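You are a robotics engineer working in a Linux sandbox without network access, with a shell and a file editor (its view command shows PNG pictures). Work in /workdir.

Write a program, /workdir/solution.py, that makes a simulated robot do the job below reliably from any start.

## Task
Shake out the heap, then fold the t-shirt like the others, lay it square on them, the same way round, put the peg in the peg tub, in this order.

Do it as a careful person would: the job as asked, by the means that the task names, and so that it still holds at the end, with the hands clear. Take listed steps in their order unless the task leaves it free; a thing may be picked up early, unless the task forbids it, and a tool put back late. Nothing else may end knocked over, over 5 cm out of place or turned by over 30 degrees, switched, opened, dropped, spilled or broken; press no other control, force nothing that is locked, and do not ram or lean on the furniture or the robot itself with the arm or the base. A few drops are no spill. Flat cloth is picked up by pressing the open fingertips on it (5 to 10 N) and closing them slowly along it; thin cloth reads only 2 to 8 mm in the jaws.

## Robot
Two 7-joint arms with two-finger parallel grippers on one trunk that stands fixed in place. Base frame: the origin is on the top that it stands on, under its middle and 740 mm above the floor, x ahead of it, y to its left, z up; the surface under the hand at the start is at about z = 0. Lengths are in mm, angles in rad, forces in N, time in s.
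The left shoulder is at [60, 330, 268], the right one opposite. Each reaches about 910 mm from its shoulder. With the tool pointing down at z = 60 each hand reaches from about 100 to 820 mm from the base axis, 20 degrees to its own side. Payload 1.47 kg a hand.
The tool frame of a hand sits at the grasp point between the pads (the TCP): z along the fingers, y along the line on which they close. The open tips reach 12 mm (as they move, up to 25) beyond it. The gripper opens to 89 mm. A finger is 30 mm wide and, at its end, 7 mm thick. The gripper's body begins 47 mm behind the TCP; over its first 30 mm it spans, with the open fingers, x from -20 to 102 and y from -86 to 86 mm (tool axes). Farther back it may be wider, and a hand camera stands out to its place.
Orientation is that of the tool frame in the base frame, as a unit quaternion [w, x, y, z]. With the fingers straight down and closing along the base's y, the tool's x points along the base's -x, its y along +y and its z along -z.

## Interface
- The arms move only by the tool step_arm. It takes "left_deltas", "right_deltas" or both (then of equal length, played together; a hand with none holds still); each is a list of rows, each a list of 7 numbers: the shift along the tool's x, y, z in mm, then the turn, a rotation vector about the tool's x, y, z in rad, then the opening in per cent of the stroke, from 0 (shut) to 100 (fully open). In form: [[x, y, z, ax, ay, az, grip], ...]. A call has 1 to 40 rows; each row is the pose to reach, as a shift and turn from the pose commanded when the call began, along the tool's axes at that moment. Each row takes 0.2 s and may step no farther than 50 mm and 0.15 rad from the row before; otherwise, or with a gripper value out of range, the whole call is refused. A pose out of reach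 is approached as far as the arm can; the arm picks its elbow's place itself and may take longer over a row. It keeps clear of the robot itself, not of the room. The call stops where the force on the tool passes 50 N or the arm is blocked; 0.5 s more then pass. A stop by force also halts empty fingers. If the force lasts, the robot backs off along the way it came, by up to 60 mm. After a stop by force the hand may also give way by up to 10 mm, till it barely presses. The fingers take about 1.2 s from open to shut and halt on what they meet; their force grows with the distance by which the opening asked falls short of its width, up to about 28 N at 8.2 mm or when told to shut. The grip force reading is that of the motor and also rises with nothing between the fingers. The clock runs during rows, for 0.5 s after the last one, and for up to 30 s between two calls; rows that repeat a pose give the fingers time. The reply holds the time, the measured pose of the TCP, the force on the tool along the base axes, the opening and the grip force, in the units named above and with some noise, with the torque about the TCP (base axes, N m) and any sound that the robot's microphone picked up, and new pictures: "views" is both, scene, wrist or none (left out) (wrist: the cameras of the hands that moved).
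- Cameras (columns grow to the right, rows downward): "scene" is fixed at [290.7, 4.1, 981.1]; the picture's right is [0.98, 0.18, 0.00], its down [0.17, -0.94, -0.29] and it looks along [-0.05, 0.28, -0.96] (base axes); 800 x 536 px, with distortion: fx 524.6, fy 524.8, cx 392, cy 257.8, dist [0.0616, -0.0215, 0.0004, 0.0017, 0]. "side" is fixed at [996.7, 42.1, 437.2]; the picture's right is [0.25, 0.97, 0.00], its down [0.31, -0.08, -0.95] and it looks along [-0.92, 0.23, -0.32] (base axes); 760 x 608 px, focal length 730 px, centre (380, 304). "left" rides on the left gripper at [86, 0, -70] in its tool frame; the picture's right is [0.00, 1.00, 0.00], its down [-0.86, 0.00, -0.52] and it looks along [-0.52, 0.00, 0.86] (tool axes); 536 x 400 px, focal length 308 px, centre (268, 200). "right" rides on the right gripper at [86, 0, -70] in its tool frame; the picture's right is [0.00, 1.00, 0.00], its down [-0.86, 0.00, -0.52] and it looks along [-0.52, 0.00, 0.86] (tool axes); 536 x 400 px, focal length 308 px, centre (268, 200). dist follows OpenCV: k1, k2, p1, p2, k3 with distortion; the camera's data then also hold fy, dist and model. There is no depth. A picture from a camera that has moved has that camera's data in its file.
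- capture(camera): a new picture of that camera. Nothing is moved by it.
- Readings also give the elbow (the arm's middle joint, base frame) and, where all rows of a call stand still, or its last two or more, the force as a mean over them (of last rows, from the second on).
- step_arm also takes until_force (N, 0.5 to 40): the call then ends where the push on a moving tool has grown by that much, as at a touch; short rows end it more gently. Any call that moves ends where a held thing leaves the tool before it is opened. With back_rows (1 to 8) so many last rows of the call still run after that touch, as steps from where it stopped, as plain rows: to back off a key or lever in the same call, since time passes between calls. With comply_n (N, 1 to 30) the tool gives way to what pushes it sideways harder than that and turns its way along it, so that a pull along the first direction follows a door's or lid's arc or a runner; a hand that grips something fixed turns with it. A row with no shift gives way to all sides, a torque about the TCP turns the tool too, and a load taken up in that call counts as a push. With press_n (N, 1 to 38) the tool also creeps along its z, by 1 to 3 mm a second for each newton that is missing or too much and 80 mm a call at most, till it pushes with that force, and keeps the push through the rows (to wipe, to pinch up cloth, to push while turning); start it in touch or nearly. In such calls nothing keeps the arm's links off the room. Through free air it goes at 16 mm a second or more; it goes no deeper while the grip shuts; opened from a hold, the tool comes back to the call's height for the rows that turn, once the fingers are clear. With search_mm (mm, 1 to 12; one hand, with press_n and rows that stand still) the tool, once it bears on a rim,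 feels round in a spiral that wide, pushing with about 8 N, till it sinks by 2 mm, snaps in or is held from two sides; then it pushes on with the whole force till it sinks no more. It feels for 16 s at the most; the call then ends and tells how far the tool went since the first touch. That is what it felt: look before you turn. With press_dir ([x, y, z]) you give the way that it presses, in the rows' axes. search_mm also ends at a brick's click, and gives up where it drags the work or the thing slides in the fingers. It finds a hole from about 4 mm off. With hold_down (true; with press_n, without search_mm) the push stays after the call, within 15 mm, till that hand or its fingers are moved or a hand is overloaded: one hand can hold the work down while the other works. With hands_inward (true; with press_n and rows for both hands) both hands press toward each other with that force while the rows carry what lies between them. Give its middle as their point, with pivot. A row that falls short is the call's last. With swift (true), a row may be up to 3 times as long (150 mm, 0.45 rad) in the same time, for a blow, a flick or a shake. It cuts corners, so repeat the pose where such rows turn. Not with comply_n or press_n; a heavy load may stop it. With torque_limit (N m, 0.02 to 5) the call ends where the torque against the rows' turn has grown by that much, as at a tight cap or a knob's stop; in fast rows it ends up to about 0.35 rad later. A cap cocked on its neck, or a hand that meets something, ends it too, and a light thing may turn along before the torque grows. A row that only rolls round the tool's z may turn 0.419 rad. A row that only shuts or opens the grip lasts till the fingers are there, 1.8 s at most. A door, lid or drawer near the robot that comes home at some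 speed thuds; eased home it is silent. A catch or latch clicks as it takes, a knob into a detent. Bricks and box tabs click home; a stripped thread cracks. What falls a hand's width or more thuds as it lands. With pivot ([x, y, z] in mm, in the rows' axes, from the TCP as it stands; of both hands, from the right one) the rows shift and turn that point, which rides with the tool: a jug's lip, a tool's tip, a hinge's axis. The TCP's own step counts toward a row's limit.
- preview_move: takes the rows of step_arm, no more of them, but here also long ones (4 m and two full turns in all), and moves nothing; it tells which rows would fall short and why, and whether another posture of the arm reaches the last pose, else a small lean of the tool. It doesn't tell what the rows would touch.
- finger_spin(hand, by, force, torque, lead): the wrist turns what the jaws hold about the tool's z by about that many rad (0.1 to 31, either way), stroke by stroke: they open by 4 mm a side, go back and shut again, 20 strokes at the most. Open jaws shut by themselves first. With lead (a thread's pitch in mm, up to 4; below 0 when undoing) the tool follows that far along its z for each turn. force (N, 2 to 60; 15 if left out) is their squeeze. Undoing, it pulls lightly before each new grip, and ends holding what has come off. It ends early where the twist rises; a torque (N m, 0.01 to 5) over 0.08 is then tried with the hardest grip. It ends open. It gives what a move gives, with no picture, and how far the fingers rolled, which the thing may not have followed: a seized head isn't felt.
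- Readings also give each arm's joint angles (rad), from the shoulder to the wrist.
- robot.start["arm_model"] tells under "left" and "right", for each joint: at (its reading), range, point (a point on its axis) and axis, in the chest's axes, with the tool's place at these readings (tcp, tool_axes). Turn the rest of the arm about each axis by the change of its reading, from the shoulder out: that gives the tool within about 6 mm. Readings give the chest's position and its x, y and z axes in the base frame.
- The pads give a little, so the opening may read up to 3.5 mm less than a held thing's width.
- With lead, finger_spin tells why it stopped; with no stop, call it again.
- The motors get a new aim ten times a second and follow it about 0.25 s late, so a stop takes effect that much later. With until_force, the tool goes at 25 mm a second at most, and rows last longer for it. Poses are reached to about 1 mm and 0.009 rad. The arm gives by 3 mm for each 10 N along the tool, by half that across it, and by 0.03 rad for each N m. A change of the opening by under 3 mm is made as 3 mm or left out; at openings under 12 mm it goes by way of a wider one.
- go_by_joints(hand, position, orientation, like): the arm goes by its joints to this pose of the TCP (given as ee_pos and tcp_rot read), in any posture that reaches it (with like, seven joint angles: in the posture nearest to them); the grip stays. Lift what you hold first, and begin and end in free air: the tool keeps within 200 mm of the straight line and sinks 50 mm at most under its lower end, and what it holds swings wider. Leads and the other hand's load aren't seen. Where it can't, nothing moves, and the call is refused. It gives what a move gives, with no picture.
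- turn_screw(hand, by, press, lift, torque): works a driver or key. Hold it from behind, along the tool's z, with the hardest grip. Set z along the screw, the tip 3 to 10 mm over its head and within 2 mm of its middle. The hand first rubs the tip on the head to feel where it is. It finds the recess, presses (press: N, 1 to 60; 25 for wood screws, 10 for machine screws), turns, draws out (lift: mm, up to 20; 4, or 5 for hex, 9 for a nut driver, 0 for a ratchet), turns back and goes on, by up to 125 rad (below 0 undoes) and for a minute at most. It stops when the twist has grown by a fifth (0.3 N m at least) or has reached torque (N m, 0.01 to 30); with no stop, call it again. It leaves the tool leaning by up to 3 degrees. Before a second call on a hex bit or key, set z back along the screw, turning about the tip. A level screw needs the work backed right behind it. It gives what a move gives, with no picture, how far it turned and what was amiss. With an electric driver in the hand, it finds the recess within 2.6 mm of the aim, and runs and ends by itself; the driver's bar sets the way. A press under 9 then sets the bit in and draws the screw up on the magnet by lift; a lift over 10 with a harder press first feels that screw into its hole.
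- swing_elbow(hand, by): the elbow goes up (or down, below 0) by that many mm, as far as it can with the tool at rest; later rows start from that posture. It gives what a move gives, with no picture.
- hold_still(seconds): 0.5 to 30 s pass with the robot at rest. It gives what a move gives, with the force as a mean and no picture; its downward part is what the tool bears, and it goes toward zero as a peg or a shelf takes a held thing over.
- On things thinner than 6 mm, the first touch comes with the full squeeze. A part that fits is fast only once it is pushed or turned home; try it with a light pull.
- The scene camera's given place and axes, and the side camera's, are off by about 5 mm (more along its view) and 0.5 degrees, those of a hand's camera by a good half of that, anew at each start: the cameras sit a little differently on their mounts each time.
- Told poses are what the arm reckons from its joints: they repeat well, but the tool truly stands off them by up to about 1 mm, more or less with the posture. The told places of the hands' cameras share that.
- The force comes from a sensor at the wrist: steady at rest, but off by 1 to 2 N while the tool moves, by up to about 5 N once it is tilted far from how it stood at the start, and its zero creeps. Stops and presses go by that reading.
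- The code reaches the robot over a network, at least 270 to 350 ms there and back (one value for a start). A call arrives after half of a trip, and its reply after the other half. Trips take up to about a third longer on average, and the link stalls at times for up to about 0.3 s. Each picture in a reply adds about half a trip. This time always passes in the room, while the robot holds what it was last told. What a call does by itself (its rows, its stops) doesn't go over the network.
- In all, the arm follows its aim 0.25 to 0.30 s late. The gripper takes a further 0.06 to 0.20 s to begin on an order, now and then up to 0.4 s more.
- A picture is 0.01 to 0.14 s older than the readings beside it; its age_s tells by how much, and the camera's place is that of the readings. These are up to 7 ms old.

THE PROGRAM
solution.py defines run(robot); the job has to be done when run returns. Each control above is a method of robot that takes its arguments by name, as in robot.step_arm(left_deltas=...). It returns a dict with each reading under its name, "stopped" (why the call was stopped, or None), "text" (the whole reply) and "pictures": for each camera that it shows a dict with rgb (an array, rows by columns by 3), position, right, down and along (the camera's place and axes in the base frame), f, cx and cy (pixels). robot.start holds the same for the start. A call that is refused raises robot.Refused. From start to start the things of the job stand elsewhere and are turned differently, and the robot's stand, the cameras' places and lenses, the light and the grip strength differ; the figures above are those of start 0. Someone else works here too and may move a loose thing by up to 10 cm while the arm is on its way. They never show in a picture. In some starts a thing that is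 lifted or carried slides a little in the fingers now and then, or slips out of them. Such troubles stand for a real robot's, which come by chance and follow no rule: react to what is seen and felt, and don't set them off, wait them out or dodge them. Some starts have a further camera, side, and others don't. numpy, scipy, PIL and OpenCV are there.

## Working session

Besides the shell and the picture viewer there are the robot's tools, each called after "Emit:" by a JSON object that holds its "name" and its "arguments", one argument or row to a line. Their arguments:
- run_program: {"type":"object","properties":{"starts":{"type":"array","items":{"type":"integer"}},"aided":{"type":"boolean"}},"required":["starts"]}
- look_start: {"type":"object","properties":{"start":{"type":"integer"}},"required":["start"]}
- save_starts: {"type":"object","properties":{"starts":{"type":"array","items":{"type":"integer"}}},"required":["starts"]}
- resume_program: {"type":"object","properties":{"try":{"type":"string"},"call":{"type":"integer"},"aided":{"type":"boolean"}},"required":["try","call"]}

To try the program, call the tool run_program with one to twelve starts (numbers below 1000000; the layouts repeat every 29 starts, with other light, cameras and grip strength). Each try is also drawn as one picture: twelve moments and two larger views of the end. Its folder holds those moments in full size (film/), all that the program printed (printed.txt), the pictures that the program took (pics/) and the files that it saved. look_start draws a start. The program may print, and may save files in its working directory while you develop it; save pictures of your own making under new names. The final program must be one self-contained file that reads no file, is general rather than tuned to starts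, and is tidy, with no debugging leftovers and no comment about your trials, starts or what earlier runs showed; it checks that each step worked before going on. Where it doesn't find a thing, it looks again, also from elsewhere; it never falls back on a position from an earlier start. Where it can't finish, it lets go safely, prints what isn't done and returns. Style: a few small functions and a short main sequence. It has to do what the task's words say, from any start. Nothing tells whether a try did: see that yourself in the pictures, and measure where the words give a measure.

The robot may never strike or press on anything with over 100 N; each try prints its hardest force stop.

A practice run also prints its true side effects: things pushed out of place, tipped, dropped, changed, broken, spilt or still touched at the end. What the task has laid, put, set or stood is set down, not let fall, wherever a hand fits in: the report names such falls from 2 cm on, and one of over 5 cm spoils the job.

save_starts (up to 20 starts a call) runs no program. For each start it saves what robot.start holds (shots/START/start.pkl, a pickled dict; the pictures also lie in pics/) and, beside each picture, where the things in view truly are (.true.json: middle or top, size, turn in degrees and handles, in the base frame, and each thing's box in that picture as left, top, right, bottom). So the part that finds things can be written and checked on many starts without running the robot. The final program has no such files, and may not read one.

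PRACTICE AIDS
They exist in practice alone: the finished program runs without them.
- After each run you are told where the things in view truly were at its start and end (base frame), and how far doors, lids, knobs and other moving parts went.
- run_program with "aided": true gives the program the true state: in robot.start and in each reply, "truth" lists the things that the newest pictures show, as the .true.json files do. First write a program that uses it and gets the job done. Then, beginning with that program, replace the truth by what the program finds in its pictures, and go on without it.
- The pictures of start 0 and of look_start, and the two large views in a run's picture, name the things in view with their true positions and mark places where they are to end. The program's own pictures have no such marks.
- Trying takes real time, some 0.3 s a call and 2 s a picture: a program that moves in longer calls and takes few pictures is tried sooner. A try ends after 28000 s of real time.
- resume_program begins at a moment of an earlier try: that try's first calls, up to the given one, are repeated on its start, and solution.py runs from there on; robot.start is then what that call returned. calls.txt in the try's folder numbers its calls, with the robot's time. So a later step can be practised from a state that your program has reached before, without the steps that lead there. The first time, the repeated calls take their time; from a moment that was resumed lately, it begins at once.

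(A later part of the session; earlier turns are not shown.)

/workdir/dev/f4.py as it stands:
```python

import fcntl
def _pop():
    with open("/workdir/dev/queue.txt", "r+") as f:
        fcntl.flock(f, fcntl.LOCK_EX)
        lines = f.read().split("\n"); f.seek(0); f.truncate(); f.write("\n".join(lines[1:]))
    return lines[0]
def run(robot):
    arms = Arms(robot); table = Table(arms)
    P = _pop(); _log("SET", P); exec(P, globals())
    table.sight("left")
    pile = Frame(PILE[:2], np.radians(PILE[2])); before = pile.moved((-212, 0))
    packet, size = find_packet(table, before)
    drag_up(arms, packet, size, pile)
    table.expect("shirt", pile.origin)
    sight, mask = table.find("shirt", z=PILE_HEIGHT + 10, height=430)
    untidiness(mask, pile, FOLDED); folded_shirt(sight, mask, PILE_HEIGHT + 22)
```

View /workdir/v/a.jpg

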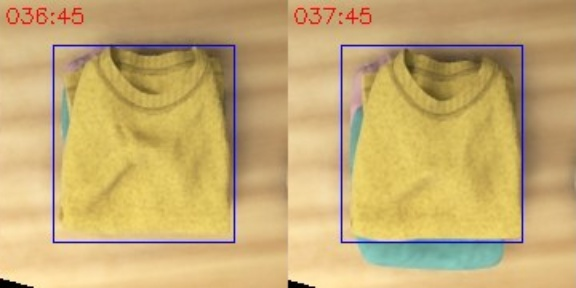

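```bash
cd /workdir && ls && cat build.sh && wc -l src/*.py && cat dev/f4.py && cat dev/f0.py
```

```text
build.sh
dev
pics
runs
shots
solution.py
src
start0
v
#!/bin/sh
cd /workdir
if [ "$1" = final ]; then cat src/motion.py src/vision.py src/job.py > solution.py
else cat src/motion.py src/vision.py src/job.py $1 dev/dbg.py > solution.py; fi
python3 -c "import solution" && wc -l solution.py
  454 src/job.py
  251 src/motion.py
  177 src/vision.py
  882 total

import fcntl
def _pop():
    with open("/workdir/dev/queue.txt", "r+") as f:
        lines = f.read().split("\n"); f.seek(0); f.truncate(); f.write("\n".join(lines[1:]))
    return lines[0]
def run(robot):
    arms = Arms(robot); table = Table(arms)
    P = _pop(); _log("SET", P); exec(P, globals())
    table.sight("left")
    pile = Frame(PILE[:2], np.radians(PILE[2])); before = pile.moved((-212, 0))
    packet, size = find_packet(table, before)
    drag_up(arms, packet, size, pile)
    table.expect("shirt", pile.origin)
    sight, mask = table.find("shirt", z=PILE_HEIGHT + 10, height=430)
    untidiness(mask, pile, FOLDED); folded_shirt(sight, mask, PILE_HEIGHT + 22)
def print(*a): _log("PRINT", *a)
```

```bash
cd /workdir && cat src/job.py
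```

```text
# ---------------------------------------------------------------- the table

#          height of its outline, least area, camera height for a good look
THINGS = {"shirt": (3, 9000, 540), "pile": (38, 17000, 360), "tub": (48, 7500, 360), "peg": (10, 550, 360)}


class Table:
    """Where the things were last seen and where there is room."""

    def __init__(self, arms):
        self.arms, self.wood, self.seen, self.top = arms, {}, {}, None

    def sight(self, camera):
        picture = self.arms.robot.capture(camera=camera)["pictures"][camera]
        if camera not in self.wood:
            self.wood[camera] = wood_colour(picture)
        return Sight(picture, self.wood[camera])

    def view(self, hand, p):
        self.arms.travel({hand: p})
        return self.sight(hand)

    def survey(self, x=370):
        """Looks over the whole table with both hands' cameras and the fixed one."""
        sights = []
        for hand in HANDS:
            self.arms.park(OTHER[hand])
            sights += [self.view(hand, view_pose(np.array([x, SIDE[hand] * y]), 520, SIDE[hand] * np.pi / 2)) for y in (150, 430)]
        sights.append(self.sight("scene"))
        self.top = ndimage.binary_opening(np.any([s.mask("table", 0) for s in sights], axis=0), iterations=4)
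        for kind, (z, least, _) in THINGS.items():
            mask = max((largest(s.mask(kind, z)) for s in sights), key=area)
            if area(mask) > least / 2:
                self.seen[kind] = mask

    def look(self, xy, height, offset=(0.0, 0.0)):
        """A picture from above xy; slanted only where no arm gets there."""
        def cost(way):
            camera = way[0][:2] + rotation(way[0]).apply(CAMERA - [0, 0, TIP])[:2]
            wrist = way[0][:2] + WRIST * way[0][4:6]
            cramped = max(350 - min(norm(wrist - shoulder) for shoulder in SHOULDER.values()), 0)
            return 0.3 * norm(camera - xy - offset) + 0.6 * cramped + norm(wrist - np.clip(wrist, *WRIST_ROOM))
        hand, way = self.arms.choose([[view_pose(xy, height, a, offset - slant * height * unit(a))]
                                      for a in np.arange(-10, 11) * np.pi / 8 for slant in (0, 0.2, 0.4)], cost)
        return self.view(hand, way[0])

    def find(self, kind, z=None, height=None):
        """A picture with the thing in its middle, and the thing's patch on the table."""
        z, least, height = z or THINGS[kind][0], THINGS[kind][1], height or THINGS[kind][2]
        for attempt in range(5):
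            if kind not in self.seen:
                self.survey(370 + 30 * attempt)
                continue
            aim = middle(self.seen.pop(kind))
            sight = self.look(aim, height)
            mask = largest(sight.mask(kind, z))
            if area(mask) > least / 3:
                self.seen[kind] = mask
                if area(mask) > least and norm(middle(mask) - aim) < 35:
                    return sight, mask
        raise Trouble(f"the {kind} was not found")

    def expect(self, kind, xy):
        self.seen[kind] = norm(GRID - xy) < 80

    def gap(self):
        """A map of the distance to the nearest thing but the shirt."""
        things = np.any([np.zeros_like(self.top)] + [self.seen[kind] for kind in self.seen.keys() - {"shirt"}], axis=0)
        return CELL * (ndimage.distance_transform_edt(~things) - ndimage.distance_transform_edt(things))

    def room(self):
        """A map of how well cloth would lie there; below zero off the table or against a thing."""
        edge = CELL * (ndimage.distance_transform_edt(self.top) - ndimage.distance_transform_edt(~self.top))
        gap = self.gap()
        return np.min([edge, gap - 25, (gap - 15) / 3], axis=0)

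    def place_for(self, shape, direction):
        """Where to end a lay, as a frame along the drag, so that the half outline given lies clear and in reach."""
        half = np.concatenate([np.linspace(a, b, 5) for a, b in zip(shape, shape[1:])])
        covered = np.concatenate([half * [1, k] for k in np.linspace(-1, 1, 7)])
        ends = np.moveaxis(np.mgrid[160:700:8, -160:280:8], 0, -1).reshape(-1, 1, 2)
        room, options = self.room(), []
        for turn in np.linspace(-0.45, 0.45, 7):
            frame = Frame((0, 0), direction + turn)
            clear = np.minimum(room[cells(ends + frame.world(covered))], 20)
            cost = 12 * abs(turn) - clear.min(axis=1) - 4 * clear.mean(axis=1) + 0.03 * abs(ends[:, 0, 1])
            for hand in HANDS:
                side = SIDE[hand] * np.cos(direction) * BODY_WIDTH / 2
                places = ends + frame.world([(0, side), (half[:, 0].min(), side)])
                far = norm(places - SHOULDER[hand])
                cost += (0.0008 * np.maximum(280 - far, 0) ** 2 + 0.15 * np.maximum(far - 560, 0)
                         + 0.5 * np.maximum(150 - places[..., 0], 0)).sum(axis=1)
            options.append((cost.min(), Frame(ends[cost.argmin(), 0], frame.angle)))
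        return min(options, key=lambda option: option[0])[1]


# ---------------------------------------------------------------- shaking out

# Half outlines of the laid shirt, from where the hands end: held by its hem, and by other corners
BY_HEM = np.array([(18, 0), (18, 126), (-165, 126), (-168, 165), (-232, 192), (-270, 105), (-310, 45), (-310, 0)])
BY_TIPS = np.array([(5, 0), (5, 190), (-45, 170), (-50, 130), (-255, 135), (-255, 0)])


def both(frame, along, z, span, lean=0.0):
    """Both hands side by side across the frame's axis, with their cameras outward."""
    across = wrap(frame.angle, np.pi) + np.pi / 2
    return {h: pose(frame.world((along, 0)) + SIDE[h] * span / 2 * unit(across), z,
                    across - np.pi * (h == "right"), 0, lean * frame.axes[0]) for h in HANDS}


def in_turn(*steps):
    return {h: [step[h] for step in steps] for h in steps[0]}


def pinch_poses(points):
    """A pinch for each hand at two points, closing across the line between them."""
    right, left = sorted(points, key=lambda xy: xy[1])
    across = angle_of(left - right)
    return {"left": pose(left, 0, across, 40), "right": pose(right, 0, across - np.pi, 40)}


def spread(arms, table, points, shape, direction):
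    """Lifts the shirt at two points, pulls it taut, shakes it and drags it flat; gives the places of letting go."""
    end, length = table.place_for(shape, direction), 22 - shape[:, 0].min()
    poses = pinch_poses(points)
    if not arms.pinch(poses):
        raise Trouble("a corner was not caught")
    aloft, high, span = end.moved((-0.45 * length, 0)), length + 100, norm(points[0] - points[1]) - 10
    lifted = {h: changed(p, (0, 0, 110), 0) for h, p in poses.items()}
    arms.go(in_turn(lifted, both(aloft, 0, high, span)), rest=1)
    arms.move(in_turn(both(aloft, 0, high, SLEEVE_SPAN)), step=4, until_force=1.6)
    span = norm(arms.now("left")[:2] - arms.now("right")[:2]) - 6
    if not arms.holding(*HANDS):
        raise Trouble("the shirt slipped out of a hand")
    arms.go(in_turn(both(aloft, 0, high, span - 15)))
    beats = [(30, 60), (30, 60), (-30, -50), (-30, -50)] * 2 + [(0, 0)] * 3
    arms.play(in_turn(*[{h: changed(arms.now(h), (dx, 0, dz)) for h in HANDS} for dx, dz in beats]), swift=True)
    lean = 0.4 * max(np.cos(end.angle), 0)
    last = both(end, 0, 15, min(span, SLEEVE_SPAN - 55))
    arms.go(in_turn(both(aloft, 0, high, span)), rest=2)
    arms.go(in_turn(both(end, 20 - length, length + 40, span, lean), both(end, -length, length, span, lean),
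                    both(end, -70, 85, span), last), step=35)
    arms.release(*HANDS, sweep=(*35 * end.axes[0], -7) if shape is BY_HEM else (0, 0, 0))
    return np.array([p[:2] for p in last.values()])


def slide(arms, start, end, top):
    """Presses the open fingers lightly on the cloth and takes it along the table from one frame to another."""
    turn = wrap(end.angle - start.angle)
    turns = (turn, turn - 2 * np.pi * np.sign(turn))
    hand, (first, last) = arms.choose([[pose(start.origin, 0, h, 100), pose(end.origin, 0, h + t, 100)]
                                       for h in headings(start.angle + np.pi / 2) for t in turns])
    arms.travel({hand: changed(first, (0, 0, 160))})
    arms.go({hand: [changed(first, (0, 0, top))]})
    arms.move({hand: [changed(first, (0, 0, -12))]}, step=8, until_force=2)
    arms.move({hand: [changed(last, (0, 0, arms.now(hand)[2]))]}, step=15, press_n=4)
    arms.go({hand: [changed(arms.now(hand), (0, 0, 150))]})


def choose_tips(table, mask, used):
    """Two corners to lift a crumpled shirt by, other than those just let go."""
    centre = middle(mask)
    height = max(400, 1.6 * np.ptp(GRID[mask], axis=0).max())
    masks = [largest(table.look(centre, min(height, 540), 130 * unit(a)).mask("shirt", 3)) for a in np.arange(4) * np.pi / 2]
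    masks = [m for m in masks if area(m) > 0.6 * area(mask)]
    for pair in tip_pairs(masks if len(masks) > 2 else [mask] * 2):
        if norm(pair[0] - pair[1]) > 165 and not (norm(pair[:, None] - used).min(axis=1) < 90).all():
            return [inside_corner(mask, tip, 17) for tip in pair]
    raise Trouble("no corners to take the shirt by")


def is_flat(body, mask):
    u, v = body.local(GRID[mask]).T
    width = np.diff(edges(body, mask, np.arange(30, 160, 20))).min()
    return (width > BODY_WIDTH - 15 and u.max() > BODY_LENGTH - 18 and min(v.max(), -v.min()) > BODY_WIDTH / 2 + 22
            and abs(np.cos(body.angle)) > 0.8)


def front_is_up(sight, body, mask):
    """Of a shirt with its top turned over, the flap shows the other side; with no flap to see, it is a guess."""
    length = body.local(GRID[mask])[:, 0].max()
    if length > BODY_LENGTH - 25:
        return neckline(sight, body.moved((length, 0)).turned(np.pi), 4) > 0.55
    return not any(neckline(sight, body.moved((u, 0)), 8) > 0.8 for u in np.arange(60, length - 80, 25))


def bring_clear(arms, table, mask, crowded):
    """Takes the shirt toward the free middle of the table, away from the crowded place."""
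    start, centre = deepest(mask), table.place_for(BY_TIPS, 0.0).world((-125, 0))
    if table.gap()[cells(start)] < 40:
        hand, (p,) = arms.choose([[pose(start, 0, h, 50)] for h in headings(0.0)])
        if arms.pinch({hand: p}, thickness=PILE_HEIGHT + 12):
            arms.go({hand: [changed(p, (0, 0, 380), 0)]})
        let_go(arms, table)
    else:
        end = start + centre - middle(mask) + 40 * unit(angle_of(centre - crowded))
        slide(arms, Frame(start, 0), Frame(end, 0), 60)
    table.expect("shirt", centre)


def shake_out(arms, table):
    """Ends with the shirt flat on its front; gives the frame of its body and its patch."""
    used, hem_lays, failures = np.zeros((1, 2)), 0, 0
    for _ in range(25):
        sight, mask = table.find("shirt")
        hem, gap = find_hem(mask), table.gap()
        try:
            if middle(mask)[0] < 200 or gap[cells(deepest(mask))] < 40 or failures > 1:
                failures = 0
                bring_clear(arms, table, mask, middle(mask))
                continue
            if hem is not None:
                edge = Frame(hem.mean(axis=0), angle_of(hem[1] - hem[0]) + np.pi / 2)
                body = body_frame(mask, edge)
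                flat, front = is_flat(body, mask), front_is_up(sight, body, mask)
                if len(used) > 1 and flat and not front and gap[mask].min() > 22:
                    return body, mask
            # Held off its side seams, a hem never gives a flat shirt: then other corners get a turn
            if hem is not None and (flat or hem_lays < 2):
                points, shape = hem + np.array([(10, -5), (10, 5)]) @ edge.axes, BY_HEM
                direction = 0.0 if front == (np.cos(edge.angle) > 0) else np.pi
            else:
                points, shape, direction = choose_tips(table, mask, used), BY_TIPS, 0.0
            room, tightest = min((min(gap[cells(p[:2])], norm(p[:2] - SHOULDER[OTHER[h]]) - 200), tuple(p[:2]))
                                 for h, p in pinch_poses(points).items())
            if room < 40:
                bring_clear(arms, table, mask, tightest)
            else:
                used, failures = spread(arms, table, points, shape, direction), 0
                hem_lays = hem_lays + 1 if shape is BY_HEM else 0
        except Trouble as trouble:
            print("Trying again:", trouble)
            failures += 1
            let_go(arms, table)
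    raise Trouble("the shirt would not lie flat")


def let_go(arms, table):
    """Lays whatever hangs from the hands on the free part of the table and takes them away."""
    holding = [h for h in HANDS if arms.holding(h)]
    for hand in set(HANDS) - set(holding):
        if arms.now(hand)[2] < 100:
            arms.release(hand)
        arms.park(hand)
    if holding and max(arms.now(h)[2] for h in holding) > 40:
        end = table.place_for(BY_TIPS, 0.0)
        span = norm(arms.now("left")[:2] - arms.now("right")[:2]) * (len(holding) - 1)
        ways = in_turn(both(end, -240, 340, span), both(end, -50, 25, span))
        arms.move({h: ways[h] for h in holding})
    if holding:
        arms.release(*holding)


# ---------------------------------------------------------------- folding

def headings(closing):
    """All the headings at which the fingers close along that direction."""
    return wrap(closing, np.pi) + np.pi * np.arange(-1.5, 2)


def arch(start, end, low):
    """Shares of the way, places along it and heights at which an edge goes over without dragging the rest."""
    return [(k, start + (end - start) * k, (0.45 * abs(end - start) + 8) * (1 - abs(2 * k - 1) ** 1.5) + low * k)
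            for k in np.linspace(0, 1, 9)]


def turn_over(arms, ways, opening, direction):
    """Pinches the cloth at the first poses, takes it through the others and strokes its end flat."""
    for _ in range(3):
        if arms.pinch({h: changed(way[0], grip=opening) for h, way in ways.items()}):
            arms.move({h: way[1:] for h, way in ways.items()}, step=25)
            return arms.release(*ways, opening=24, sweep=(*25 * direction, 0))
        arms.release(*ways, opening=opening)
    raise Trouble("an edge was not caught")


def fold_in(arms, edge, depth):
    """Folds an edge over with one hand, along a line that deep in the cloth; the frame points inward."""
    hand, way = arms.choose([[pose(edge.world((s, 0)), z, heading, 0, 0.5 * k * edge.axes[0])
                              for k, s, z in arch(8, 2 * depth - 17, 18)] for heading in headings(edge.angle)])
    turn_over(arms, {hand: way}, 30, edge.axes[0])


def fold_sides(arms, table, body, mask):
    """Folds in each side: hem corner, sleeve, and whatever is still out; gives the strip's frame and patch."""
    for side in (1, -1):
        for first, last in ((27, 43), (150, BODY_LENGTH), (0, BODY_LENGTH)):
            u, v = body.local(GRID[mask]).T * [[1], [side]]
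            out = (first < u) & (u < last) & (v > 100)
            if out.sum() > 30:
                station = u[out & (v > v[out].max() - 40)].mean()
                edge = v[abs(u - station) < 8].max()
                fold_in(arms, body.moved((station, side * edge)).turned(-side * np.pi / 2), 0.95 * edge - 60)
                mask = table.find("shirt", z=8)[1]
    return body_frame(mask, body), mask


def fold_in_half(arms, table, body, mask):
    """Takes the hem up to the collar with both hands."""
    length, span = body.local(GRID[mask])[:, 0].max(), max(np.ptp(edges(body, mask, [15])) - 44, 84)
    lean = np.clip((WRIST_ROOM[1][0] + 50 - body.world((length, 0))[0]) / WRIST, 0, 0.5) * max(np.cos(body.angle), 0)
    turn_over(arms, in_turn(*[both(body, s, z, span, k * lean) for k, s, z in arch(10, length - 37, 28)]), 38, body.axes[0])
    return find_packet(table, body.moved((0.75 * length, 0)).turned(np.pi))


def find_packet(table, rough, z=22):
    """The folded shirt's frame, pointing to its fold as the rough one does, and its length and width."""
    table.expect("shirt", rough.origin)
    frame, size = rectangle(table.find("shirt", z=z, height=380 + z)[1])
    turns = int(np.round(wrap(rough.angle - frame.angle) / (np.pi / 2)))
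    return frame.turned(turns * np.pi / 2), np.roll(size, turns)


def check(what, mask, frame, size, slack):
    if (np.array(untidiness(mask, frame, size)) > slack * NEAT).any():
        raise Trouble(f"{what} is not neat")


# ---------------------------------------------------------------- onto the pile

# A hanging packet is laid down through these places: along it from its middle, and above the surface
LAYING = ((-92, 195), (-92, 165), (-72, 130), (-44, 97), (-14, 67), (20, 39), (52, 15), (65, 7))


def flip_onto(arms, packet, size, target, height):
    """Lifts the packet by its fold with both hands and lays it down turned over, collar up."""
    span = size[1] - 50
    lift = [both(packet, size[0] / 2 - back, z, span) for back, z in ((10, 0), (30, 85), (110, 225))]
    lay = [both(target, s, height + z, span, 0.7 if height else 0.4) for s, z in LAYING]
    if not arms.pinch({h: changed(p, grip=50) for h, p in lift[0].items()}, thickness=4):
        raise Trouble("the folded shirt was not caught")
    arms.go(in_turn(*lift[1:], lay[0]), step=30, rest=3)
    arms.go(in_turn(*lay[1:]), step=20)
    arms.release(*HANDS)


DRAG = lambda start: ((start - 5, 50, 0.1), (start + 15, 100, 0.3), (-25, 100, 0.5), (25, 70, 0.6), (68, 48, 0.6))
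def drag_up(arms, packet, size, pile):
    """Draws the packet by its fold from the table before the pile up onto it, with one hand."""
    start = pile.local(packet.origin)[0] + size[0] / 2
    steps = DRAG(start)
    hand, way = arms.choose([[pose(packet.world((size[0] / 2 - 10, 0)), 0, heading, 0)]
                             + [pose(pile.world((s, 0)), z, heading + wrap(pile.angle - packet.angle), 0, lean * pile.axes[0])
                                for s, z, lean in steps] for heading in headings(packet.angle)])
    if not arms.pinch({hand: changed(way[0], grip=50)}, thickness=4):
        raise Trouble("the folded shirt was not caught")
    arms.go({hand: way[1:]}, step=15)
    arms.release(hand)


def stack(arms, table, packet, size):
    """Lays the packet on the pile, collar up and the same way round."""
    if np.cos(packet.angle) > 0:
        turned = Frame(packet.world((120, 0)), np.pi)
        slide(arms, packet, turned, 20)
        packet, size = find_packet(table, turned)
    pile, pile_size, _ = folded_shirt(*table.find("pile"), PILE_HEIGHT)
    if max(norm(pile.origin - shoulder) for shoulder in SHOULDER.values()) < 800:
        flip_onto(arms, packet, size, pile, PILE_HEIGHT)
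    else:
        flip_onto(arms, packet, size, Frame(packet.origin, 0.0), 0)
        before = pile.moved((-(size[0] + pile_size[0]) / 2 - 50, 0))
        slide(arms, find_packet(table, Frame(packet.origin, 0.0))[0], before, 20)
        drag_up(arms, *find_packet(table, before), pile)
    return pile


def fold_onto_pile(arms, table, body, mask, slack):
    """One go at the flat shirt; slack scales the limits of the checks."""
    strip, mask = fold_sides(arms, table, body, mask)
    check("the strip", mask, strip.moved((STRIP[0] / 2, 0)), STRIP, 1.8 * slack)
    packet, size = fold_in_half(arms, table, strip, mask)
    check("the packet", table.seen["shirt"], packet, FOLDED - 5, 1.4 * slack)
    pile = stack(arms, table, packet, size)
    table.expect("shirt", pile.origin)
    sight, mask = table.find("shirt", z=PILE_HEIGHT + 10, height=430)
    check("the shirt on the pile", mask, pile, FOLDED, slack)
    laid, _, collar = folded_shirt(sight, mask, PILE_HEIGHT + 22)
    if collar < 0.5 or abs(wrap(laid.angle - pile.angle)) > 0.2:
        raise Trouble("the collar is not on top, like the others")
    if area(largest(sight.mask("pile", PILE_HEIGHT))) > 4000:
        raise Trouble("the shirt does not cover the pile")


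def put_shirt(arms, table):
    table.survey()
    for slack in (0.8, 0.85, 0.9, 1, 1):
        body, mask = shake_out(arms, table)
        try:
            return fold_onto_pile(arms, table, body, mask, slack)
        except Trouble as trouble:
            print("Starting over:", trouble)
            let_go(arms, table)
    raise Trouble("it does not lie neatly on the pile")


# ---------------------------------------------------------------- the peg

def crosswise(mask):
    """The frame across the middle of a long patch."""
    points = GRID[mask] - GRID[mask].mean(axis=0)
    return Frame(GRID[mask].mean(axis=0), angle_of(np.linalg.svd(points, full_matrices=False)[2][1]))


def carry_peg(arms, table, peg, tub):
    hand, (grasp, lower) = arms.choose([[pose(peg.origin, 2, h, 55), pose(tub.origin, 6, h + wrap(tub.angle - h, np.pi / 2), 0)]
                                        for h in headings(peg.angle)])
    arms.travel({hand: changed(grasp, (0, 0, 160))})
    arms.go({hand: [changed(grasp, (0, 0, 100)), changed(grasp, (0, 0, 35))]}, rest=2)
    if area(table.sight(hand).mask("peg", 10) & (abs(peg.local(GRID)) < (16, 45)).all(axis=-1)) < 600:
        raise Trouble("the peg is no longer where it was")
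    arms.move({hand: [changed(grasp, (0, 0, 24)), grasp]}, step=8, until_force=8)
    arms.move({hand: [changed(arms.now(hand), grip=0)]}, rest=2)
    if not 10 < arms.width(hand) < 26:
        raise Trouble("the peg was not caught")
    lifted, over = fitted(hand, changed(grasp, (0, 0, 66), 0)), changed(lower, (0, 0, 58))
    over[4:6], lower[4:6] = lifted[4:6], lifted[4:6] / 3
    if not arms.move({hand: [lifted, over]}, step=30):
        if not arms.holding(hand):
            raise Trouble("the peg slipped out of the fingers")
        arms.move({hand: [lifted]}, step=30)
        lower = changed(grasp, grip=0)
    arms.move({hand: [lower]}, step=8, until_force=4)
    arms.release(hand, opening=38)


def put_peg(arms, table):
    for _ in range(6):
        sight, mask = table.find("tub")
        tub, peg = rectangle(mask)[0], largest(sight.mask("peg", 10))
        if area(peg) > 400 and abs(tub.local(GRID[peg])).max() < 56:
            return
        try:
            carry_peg(arms, table, crosswise(table.find("peg")[1]), tub)
        except Trouble as trouble:
            print("Trying again:", trouble)
            for hand in HANDS:
                if arms.now(hand)[2] < 100:
                    arms.release(hand, opening=55)
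    raise Trouble("the peg is not in its tub")


def run(robot):
    arms = Arms(robot)
    table = Table(arms)
    for step, task in ((put_shirt, "folding the t-shirt onto the pile"), (put_peg, "putting the peg in its tub")):
        try:
            step(arms, table)
        except (Trouble, ValueError) as trouble:
            print(f"Not done: {task} ({trouble})")
            let_go(arms, table)
    arms.park(*HANDS)
```

```bash
cd /workdir && cat src/motion.py
```

```text
from contextlib import suppress

import cv2
import numpy as np
from scipy import ndimage
from scipy.spatial.transform import Rotation

HANDS = ("left", "right")
SIDE = {"left": 1, "right": -1}
OTHER = {"left": "right", "right": "left"}
SHOULDER = {"left": np.array([60.0, 330.0]), "right": np.array([60.0, -330.0])}
TIP = 25.0                        # shut fingertips reach this far beyond the TCP
WRIST = 247.0                     # from the TCP back to the wrist's centre
CAMERA = np.array([86.0, 0.0, -70.0])
VIEW_LEAN = 0.33                  # at this lean, what is under the camera shows clear of the fingers
WRIST_GAP = 150.0                 # least distance between the two wrists
WRIST_ROOM = (190, -450), (620, 450)      # where a wrist is clear of the camera's mast and of walls
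ROLL_RANGE = 2.8                  # usable wrist roll to either side of the arm's plane

BODY_WIDTH, BODY_LENGTH, SLEEVE_SPAN = 248.0, 338.0, 375.0      # the shirt, lying flat
STRIP = np.array([335.0, 150.0])                                # length and width with its sides folded in
FOLDED = np.array([176.0, 161.0])                               # and folded like those on the pile
NEAT = np.array([25.0, 25.0, 18.0])                             # limits for size, edges and parts sticking out
PILE_HEIGHT = 40.0


class Trouble(Exception):
    """A step did not work out."""


# ---------------------------------------------------------------- geometry

def unit(angle):
    return np.array([np.cos(angle), np.sin(angle)])


def angle_of(v):
    return float(np.arctan2(v[1], v[0]))


def norm(v):
    return np.linalg.norm(v, axis=-1)


def wrap(angle, period=2 * np.pi):
    return (angle + period / 2) % period - period / 2


class Frame:
    """A place on the table with a direction: coordinates are (along it, to its left)."""

    def __init__(self, origin, angle):
        self.origin, self.angle = np.array(origin, float), angle
        self.axes = np.array([unit(angle), unit(angle + np.pi / 2)])

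    def world(self, local):
        return self.origin + np.asarray(local, float) @ self.axes

    def local(self, xy):
        return (xy - self.origin) @ self.axes.T

    def moved(self, local):
        return Frame(self.world(local), self.angle)

    def turned(self, angle):
        return Frame(self.origin, self.angle + angle)


def pose(xy, z, heading, grip, lean=(0.0, 0.0)):
    """A hand's state: fingertips' place, direction of the tool's x, way the wrist tips, opening."""
    return np.array([xy[0], xy[1], z, heading, lean[0], lean[1], grip], float)


def rotation(p):
    return Rotation.from_rotvec([-p[5], p[4], 0]) * Rotation.from_euler("xz", [np.pi, p[3]])


def tcp(p):
    return p[:3] - rotation(p).apply([0, 0, TIP])


def changed(p, shift=(0, 0, 0), grip=None):
    q = p.copy()
    q[:3] += shift
    q[6] = p[6] if grip is None else grip
    return q


def wrist_offset(hand, p):
    """From the shoulder to the wrist, seen from above."""
    return p[:2] + (WRIST + TIP) * p[4:6] * np.sinc(norm(p[4:6]) / np.pi) - SHOULDER[hand]


def reach_range(z):
    """How near to and far from its shoulder a wrist may be; any nearer, the elbow swings out behind."""
    return np.interp(z, [25, 100, 170], [230, 280, 305]), 70 + np.sqrt(620 ** 2 - z ** 2)


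def strain(hand, p):
    """Zero for a pose that the arm takes with ease, else about the millimetres that it is out."""
    out = wrist_offset(hand, p)
    near, far = reach_range(p[2])
    roll = abs(p[3] - angle_of(out))
    crowded = max(260 - norm(p[:2] - SHOULDER[OTHER[hand]]), 0)
    return max(near - norm(out), norm(out) - far, 0) + 200 * max(roll - ROLL_RANGE, 0) + crowded


def fitted(hand, p):
    """The pose with the lean and the roll that the arm needs to get there."""
    q, out = p.copy(), wrist_offset(hand, p)
    plane = angle_of(out)
    q[4:6] += unit(plane) * (np.clip(norm(out), *reach_range(p[2])) - norm(out)) / WRIST
    q[3] = np.clip(q[3], plane - ROLL_RANGE, plane + ROLL_RANGE)
    return q


def fitted_together(poses):
    """Poses for one hand or both, leaning the wrists apart where they would meet."""
    poses = {h: fitted(h, p) for h, p in poses.items()}
    for _ in range(3 * (len(poses) - 1)):
        gap = np.subtract(*[SHOULDER[h] + wrist_offset(h, poses[h]) for h in HANDS])
        push = np.append(np.zeros(4), [*unit(angle_of(gap)), 0]) * max(WRIST_GAP - norm(gap), 0) / (2 * WRIST)
        poses = {h: fitted(h, p + SIDE[h] * push) for h, p in poses.items()}
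    return poses


def posture(hand, p):
    """Rough joint angles for a pose, with the elbow in the upright plane through shoulder and wrist."""
    plane = angle_of(wrist_offset(hand, p))
    return [-SIDE[hand] * plane, 0.0, 0.0, 2.0, 0.0, 1.4, float(SIDE[hand] * (p[3] - plane))]


def view_pose(xy, height, heading, offset=(0.0, 0.0)):
    """The pose that puts the hand's camera at xy + offset and shows xy clear of the fingers."""
    u = unit(heading)
    p = pose((0, 0), 0, heading, 100, (np.arctan(u @ offset / height) - VIEW_LEAN) * u)
    p[:3] = np.append(xy + offset, height) + rotation(p).apply([0, 0, TIP] - CAMERA)
    return p


# ---------------------------------------------------------------- arms

class Arms:
    """Moves the hands along waypoints given in the base frame."""

    def __init__(self, robot):
        self.robot, self.reply = robot, robot.start
        self.grip = {h: 100.0 if self.width(h) > 12 else 0.0 for h in HANDS}

    def width(self, hand):
        return self.reply[hand + "_width"]

    def measured(self, hand):
        w, x, y, z = self.reply[hand + "_tcp_rot"]
        return np.array(self.reply[hand + "_ee_pos"], float), Rotation.from_quat([x, y, z, w])

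    def now(self, hand):
        place, turn = self.measured(hand)
        up = -turn.apply([0, 0, 1])
        tip = place - TIP * up
        p = pose(tip, tip[2], 0, self.grip[hand], unit(angle_of(up)) * np.arccos(np.clip(up[2], -1, 1)))
        heading = angle_of((Rotation.from_rotvec([p[5], -p[4], 0]) * turn).apply([1, 0, 0]))
        rough = angle_of(wrist_offset(hand, p)) + SIDE[hand] * self.reply[hand + "_joint angles"][6]
        p[3] = rough + wrap(heading - rough)
        return p

    def rows(self, hand, path):
        place, turn = self.measured(hand)
        back = turn.inv()
        return [[*back.apply(tcp(p) - place).tolist(), *(back * rotation(p)).as_rotvec().tolist(), float(p[6])]
                for p in path]

    def play(self, paths, **options):
        """Runs one pose a row; tells whether the hands got to the end."""
        for first in range(0, len(next(iter(paths.values()))), 40):
            part = {h: path[first:first + 40] for h, path in paths.items()}
            try:
                self.reply = self.robot.step_arm(**{h + "_deltas": self.rows(h, p) for h, p in part.items()},
                                                 views="none", **options)
            except self.robot.Refused:
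                return False
            self.grip.update({h: p[-1][6] for h, p in part.items()})
            if self.reply["stopped"] or "out of reach" in self.reply["text"]:
                return False
        return True

    def move(self, ways, step=42.0, rest=0, **options):
        """Goes through each hand's waypoints, the hands in step with each other."""
        paths = {h: [self.now(h)] for h in ways}
        for goals in zip(*ways.values()):
            lines = np.linspace([paths[h][-1] for h in ways], goals, 21)
            fine = np.stack([lines[0]] + [list(fitted_together(dict(zip(ways, ps))).values()) for ps in lines[1:]], 1)
            change = np.diff(fine, axis=1)
            cost = np.maximum(norm(change[..., :3]) / step, norm(change[..., 3:6]) / 0.13).max(axis=0)
            spent = np.append(0, np.cumsum(cost + 1e-6))
            marks = np.linspace(0, spent[-1], int(spent[-1]) + 2)[1:]
            for h, line, goal in zip(ways, fine, goals):
                paths[h] += [np.append([np.interp(m, spent, c) for c in line.T[:6]], goal[6]) for m in marks]
        return self.play({h: path[1:] + path[-1:] * rest for h, path in paths.items()}, **options)

    def go(self, ways, **options):
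        if not self.move(ways, **options):
            raise Trouble(self.reply["stopped"] or "a pose is out of reach")

    def travel(self, poses):
        """Goes through free air by the joints, since straight moves let the elbows drift aside."""
        for hand, p in sorted(fitted_together(poses).items(), key=lambda item: SIDE[item[0]] * self.now(item[0])[1]):
            with suppress(self.robot.Refused):
                self.reply = self.robot.go_by_joints(hand=hand, position=tcp(p).tolist(), like=posture(hand, p),
                                                     orientation=np.roll(rotation(p).as_quat(), 1).tolist())
        if poses:
            self.move({h: [p] for h, p in poses.items()}, rest=2)

    def park(self, *hands):
        rest = {h: pose((410, SIDE[h] * 380), 290, SIDE[h] * np.pi / 2, 100) for h in hands}
        self.travel({h: p for h, p in rest.items() if norm(self.now(h)[:3] - p[:3]) > 20})

    def choose(self, ways, cost=lambda way: 0):
        """The hand and the way that are easiest to take; the other hand makes room."""
        def effort(hand, way):
            p = now[hand]
            travel = 0.04 * norm(way[0][:2] - p[:2]) + 8 * (abs(way[0][3] - p[3]) + abs(way[-1][3] - way[0][3]))
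            return max(strain(hand, q) for q in way) + travel + cost(way)
        now = {h: self.now(h) for h in HANDS}
        hand, way = min(((h, way) for h in HANDS for way in ways), key=lambda option: effort(*option))
        self.park(OTHER[hand])
        return hand, way

    def pinch(self, poses, thickness=0.0):
        """Presses the open fingertips on the cloth and closes them slowly; tells whether all hold some."""
        ahead = max(0, *(reach_range(160)[0] - norm(wrist_offset(h, p)) for h, p in poses.items()))
        self.travel({h: changed(p, (ahead, 0, 160)) for h, p in poses.items()})
        self.go({h: [changed(p, (ahead / 2, 0, 110 + thickness)), changed(p, (0, 0, 60 + thickness))] for h, p in poses.items()})
        self.move({h: [changed(p, (0, 0, 6 + thickness))] for h, p in poses.items()}, step=12, until_force=10)
        if max(self.now(h)[2] for h in poses) > 28 + thickness:
            raise Trouble("something is in the way of a hand")
        opening = max(p[6] for p in poses.values())
        grips = [opening] * 3 + list(np.arange(opening - 7, 14, -7)) + [0, 0]
        self.play({h: [changed(self.now(h), grip=g) for g in grips] for h in poses}, press_n=7)
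        return self.holding(*poses)

    def holding(self, *hands):
        return all(self.grip[h] == 0 and self.width(h) > 0.8 for h in hands)

    def release(self, *hands, opening=30, sweep=(0, 0, 0)):
        """Opens the fingers a little, strokes the cloth's end flat by sweep and takes the hands up."""
        def way(p):
            swept = changed(p, sweep)
            out = changed(swept, rotation(p).apply([0, 0, -50]))
            return [p, p, swept, out, changed(out, (0, 0, 80))]
        self.move({h: way(changed(self.now(h), grip=opening)) for h in hands}, step=25)
```

```bash
cd /workdir && cat src/vision.py; cat dev/far.py; cat dev/queue.txt
```

```text
# ---------------------------------------------------------------- pictures

CELL = 1.5
ORIGIN = np.array([-120.0, -720.0])
GRID = ORIGIN + CELL * np.moveaxis(np.mgrid[:630, :960], 0, -1)


def cells(xy):
    """Indices into a map of the table."""
    index = np.round((xy - ORIGIN) / CELL).astype(int)
    return tuple(np.moveaxis(np.clip(index, 0, np.array(GRID.shape[:2]) - 1), -1, 0))


def colours(picture):
    """Per pixel: green against red, blue against green and brightness, as logarithms; and where red is clipped."""
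    r, g, b = np.moveaxis(np.log(cv2.GaussianBlur(picture["rgb"].astype(np.float32), (0, 0), 0.6) + 4), -1, 0)
    return np.dstack([g - r, b - g, (r + g + b) / 3]), r > np.log(250)


def wood_colour(picture):
    c, clipped = colours(picture)
    return np.median(c[(abs(c[..., 0] + 0.27) < 0.22) & (abs(c[..., 1] + 0.45) < 0.3) & (c[..., 2] > 4) & ~clipped], axis=0)


class Sight:
    """A picture, as maps of the table, with its colours taken against the table's wood."""

    def __init__(self, picture, wood):
        c, clipped = colours(picture)
        self.picture, self.colours = picture, (c - wood).astype(np.float32)
        self.colours[clipped] = np.minimum(self.colours[clipped], (0.025, 0.1, np.inf))

    def at(self, xy, z):
        """The colours seen at these places of the plane at height z; NaN outside the picture."""
        c = self.picture
        ray = np.dstack([xy, np.full(xy.shape[:2], z)]) - c["position"]
        depth = np.maximum(ray @ c["along"], 1)
        x, y = ray @ c["right"] / depth, ray @ c["down"] / depth
        k1, k2, p1, p2, k3 = c.get("dist", np.zeros(5))
        r2 = np.minimum(x * x + y * y, 1.5)
        gain = 1 + r2 * (k1 + r2 * (k2 + r2 * k3))
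        u = c["cx"] - 0.5 + c["f"] * (x * gain + 2 * p1 * x * y + p2 * (r2 + 2 * x * x))
        v = c["cy"] - 0.5 + c.get("fy", c["f"]) * (y * gain + 2 * p2 * x * y + p1 * (r2 + 2 * y * y))
        return cv2.remap(self.colours, u.astype(np.float32), v.astype(np.float32), cv2.INTER_LINEAR,
                         borderValue=(np.nan,) * 3)

    def mask(self, kind, z):
        a, b, light = np.moveaxis(self.at(GRID, z), -1, 0)
        yellow = 1.6 * a - b
        return {"table": (abs(a) < 0.3) & (yellow > -0.1) & (b < 0.15) & (light > -1.3),
                "shirt": (abs(a) < 0.3) & (yellow > 0.14),
                "pile": (a > 0.38) & (b > 0.12) & (light > -1.3),
                "tub": (a > 0.45) & (b < 0.1),
                "peg": (a < -0.15) & (yellow < -0.35)}[kind]


def largest(mask):
    """The largest patch of a mask, without specks or holes."""
    mask = cv2.morphologyEx(mask.astype(np.uint8), cv2.MORPH_OPEN, np.ones((3, 3)))
    labels, count = ndimage.label(cv2.morphologyEx(mask, cv2.MORPH_CLOSE, np.ones((7, 7))))
    if not count:
        return labels > 0
    return ndimage.binary_fill_holes(labels == 1 + np.argmax(np.bincount(labels.ravel())[1:]))


def area(mask):
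    return mask.sum() * CELL ** 2


def outline(mask):
    """Points a millimetre apart round a patch, counter-clockwise."""
    ring = max(cv2.findContours(mask.astype(np.uint8), cv2.RETR_EXTERNAL, cv2.CHAIN_APPROX_NONE)[0], key=len)
    ring = ndimage.gaussian_filter1d(ORIGIN + CELL * ring[:, 0, ::-1], 1, axis=0, mode="wrap")
    along = np.append(0, np.cumsum(norm(np.diff(ring, axis=0, append=ring[:1]))))
    return np.stack([np.interp(np.arange(along[-1]), along[:-1], c, period=along[-1]) for c in ring.T], -1)


def turning(ring, reach):
    """How sharply the outline turns at each point, between chords of that length."""
    ahead, behind = (np.roll(ring, -reach, 0) - ring) @ [1, 1j], (ring - np.roll(ring, reach, 0)) @ [1, 1j]
    return np.angle(ahead / behind)


def corners(ring, reach):
    turn = turning(ring, reach)
    return np.flatnonzero((turn == ndimage.maximum_filter1d(turn, 25, mode="wrap")) & (turn > 0.5))


def middle(mask):
    return (GRID[mask].min(axis=0) + GRID[mask].max(axis=0)) / 2


def deepest(mask):
    return GRID.reshape(-1, 2)[ndimage.distance_transform_edt(mask).argmax()]


def rectangle(mask):
    """The frame and the size of the rectangle that a patch fills, by its straight sides."""
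    ring = outline(mask)
    angle = np.angle(np.sum(((np.roll(ring, -20, 0) - ring) @ [1, 1j]) ** 4)) / 4
    low, high = np.percentile(Frame((0, 0), angle).local(ring), [4, 96], axis=0)
    return Frame(Frame((0, 0), angle).world((low + high) / 2), angle), high - low


def neckline(sight, collar, z):
    """How clearly the low arc of a front neckline shows; the frame points inward from the collar's edge."""
    light = np.nan_to_num(sight.at(collar.world(np.moveaxis(np.mgrid[:90, -70:71], 0, -1)), z)[..., 2])
    dark = np.clip(ndimage.gaussian_filter(light, 4) - ndimage.gaussian_filter(light, 1), -0.04, 0.04) / 0.04
    t = np.linspace(-0.9, 0.9, 25)
    return max(ndimage.map_coordinates(dark, [depth - bow * (1 - np.cos(t)), 70 + shift + 42 * np.sin(t)], order=1).mean()
               for depth in range(36, 68) for shift in range(-15, 16, 3) for bow in (30, 45, 60))


def folded_shirt(sight, mask, z):
    """A folded shirt's frame (pointing away from its collar), length and width, and how well the collar shows."""
    frame, size = rectangle(mask)
    ways = [(frame.turned(k * np.pi / 2), np.roll(size, k)) for k in range(4)]
    shows = [neckline(sight, way.moved((-size[0] / 2, 0)), z) for way, size in ways]
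    return (*ways[int(np.argmax(shows))], max(shows))


def find_hem(mask):
    """The two corners of the hem (the body lies to the left of them), or None."""
    ring = outline(mask)
    skew, found = abs(turning(ring, 45) - np.pi / 2), corners(ring, 14)
    best, hem = 42, None
    for i in found:
        for j in found:
            edge = np.roll(ring, -i, 0)[:(j - i) % len(ring) + 1]
            span = norm(edge[-1] - edge[0])
            bulge = abs(Frame(edge[0], angle_of(edge[-1] - edge[0])).local(edge)[:, 1]).max()
            cost = bulge + abs(span - BODY_WIDTH) / 3 + 30 * min(skew[i], skew[j]) + 10 * max(skew[i], skew[j])
            if cost < best and abs(span - BODY_WIDTH) < 45:
                best, hem = cost, ring[[i, j]]
    return hem if area(mask) > BODY_WIDTH * BODY_LENGTH / 2 else None


def edges(frame, mask, stations):
    """Where a patch ends to the right and to the left of the frame's axis, at each station along it."""
    u, v = frame.local(GRID[mask]).T
    cuts = [v[abs(u - s) < 2] for s in stations]
    return np.array([(c.min(), c.max()) if len(c) else (0, 0) for c in cuts], float)


def untidiness(mask, frame, size):
    """How far a patch's size and edges are from this rectangle's, and how far a part sticks out of a side."""
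    points = frame.local(GRID[mask])
    low, high = points.min(axis=0), points.max(axis=0)
    right, left = np.percentile(abs(edges(frame, mask, np.linspace(-0.4, 0.4, 17) * size[0])), 60, axis=0)
    return abs(high - low - size).max(), abs(np.array([low + size / 2, high - size / 2])).max(), max(-low[1] - right, high[1] - left)


def body_frame(mask, rough):
    """From the middle of the hem along the middle of the body."""
    stations = np.arange(25, 165, 10)
    slope, shift = np.polyfit(stations, edges(rough, mask, stations).mean(axis=1), 1)
    frame = rough.moved((0, shift)).turned(np.arctan(slope))
    u, v = frame.local(GRID[mask]).T
    return frame.moved((np.percentile(u[abs(v) < 30], 0.3) if (abs(v) < 30).any() else 0, 0))


def tip_pairs(masks):
    """Pairs of the cloth's corners that lie on the table, the sharpest and farthest apart first."""
    ring = outline(largest(np.sum(masks, axis=0) >= len(masks) - 1))
    votes = [(np.clip(turning(r, 8), 0, 1.4) * (norm(ring[:, None] - r) < 7)).max(axis=1) for r in map(outline, masks)]
    sharp = ndimage.gaussian_filter1d(np.sort(votes, axis=0)[1:].mean(axis=0), 3, mode="wrap")
    found = corners(ring, 12)
    pairs = [(norm(ring[i] - ring[j]) + 60 * (sharp[i] + sharp[j]), i, j) for i in found for j in found if i < j]
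    return [ring[[i, j]] for _, i, j in sorted(pairs, reverse=True)]


def inside_corner(mask, corner, depth):
    """The place that deep in the cloth from one of its corners."""
    near = GRID[mask][norm(GRID[mask] - corner) < 35]
    return corner + depth * unit(angle_of(near.mean(axis=0) - corner)) if len(near) else corner
exec(open('/workdir/dev/lib.py').read())
def fr(l,n=0): x,y,a=map(float,re.findall(r'F\((.*?)\)',l)[n].split(',')); return Frame((x,y),np.radians(a))
ims=[]; K=os.environ.get('K','012')
for a in sys.argv[1:]:
    d='/workdir/runs/%s_start%s/'%tuple(a.split(':')); lines=open(d+'log.txt').read().split('\n'); caps=[l for l in lines if ' capture ' in l]
    fs=pics(d)[-len(caps):]; k=-1; last=None; pend=None
    def add(k,F,z):
        im=rgbmap(L(fs[k]),z,F.turned(np.pi).world(130-1.45*np.moveaxis(np.mgrid[:180,:180],0,-1))).copy(); cv2.putText(im,a,(3,14),0,.45,(0,0,255))
        cv2.rectangle(im,(33,28),(146,151),(255,0,0),1); ims.append(im)
    for l in lines:
        if ' capture ' in l: k+=1
        if l.startswith('>> slide'): last=(k,fr(l))
        if l.startswith('>> drag_up'):
            if '0' in K and last: add(*last,22)
            if '1' in K: add(k,fr(l),22)
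            pend=fr(l,1)
        if l.startswith('== untidiness') and pend: add(k,pend,52); pend=None; print(a,l[14:])
sheet(ims,int(os.environ.get('N',6)))
```

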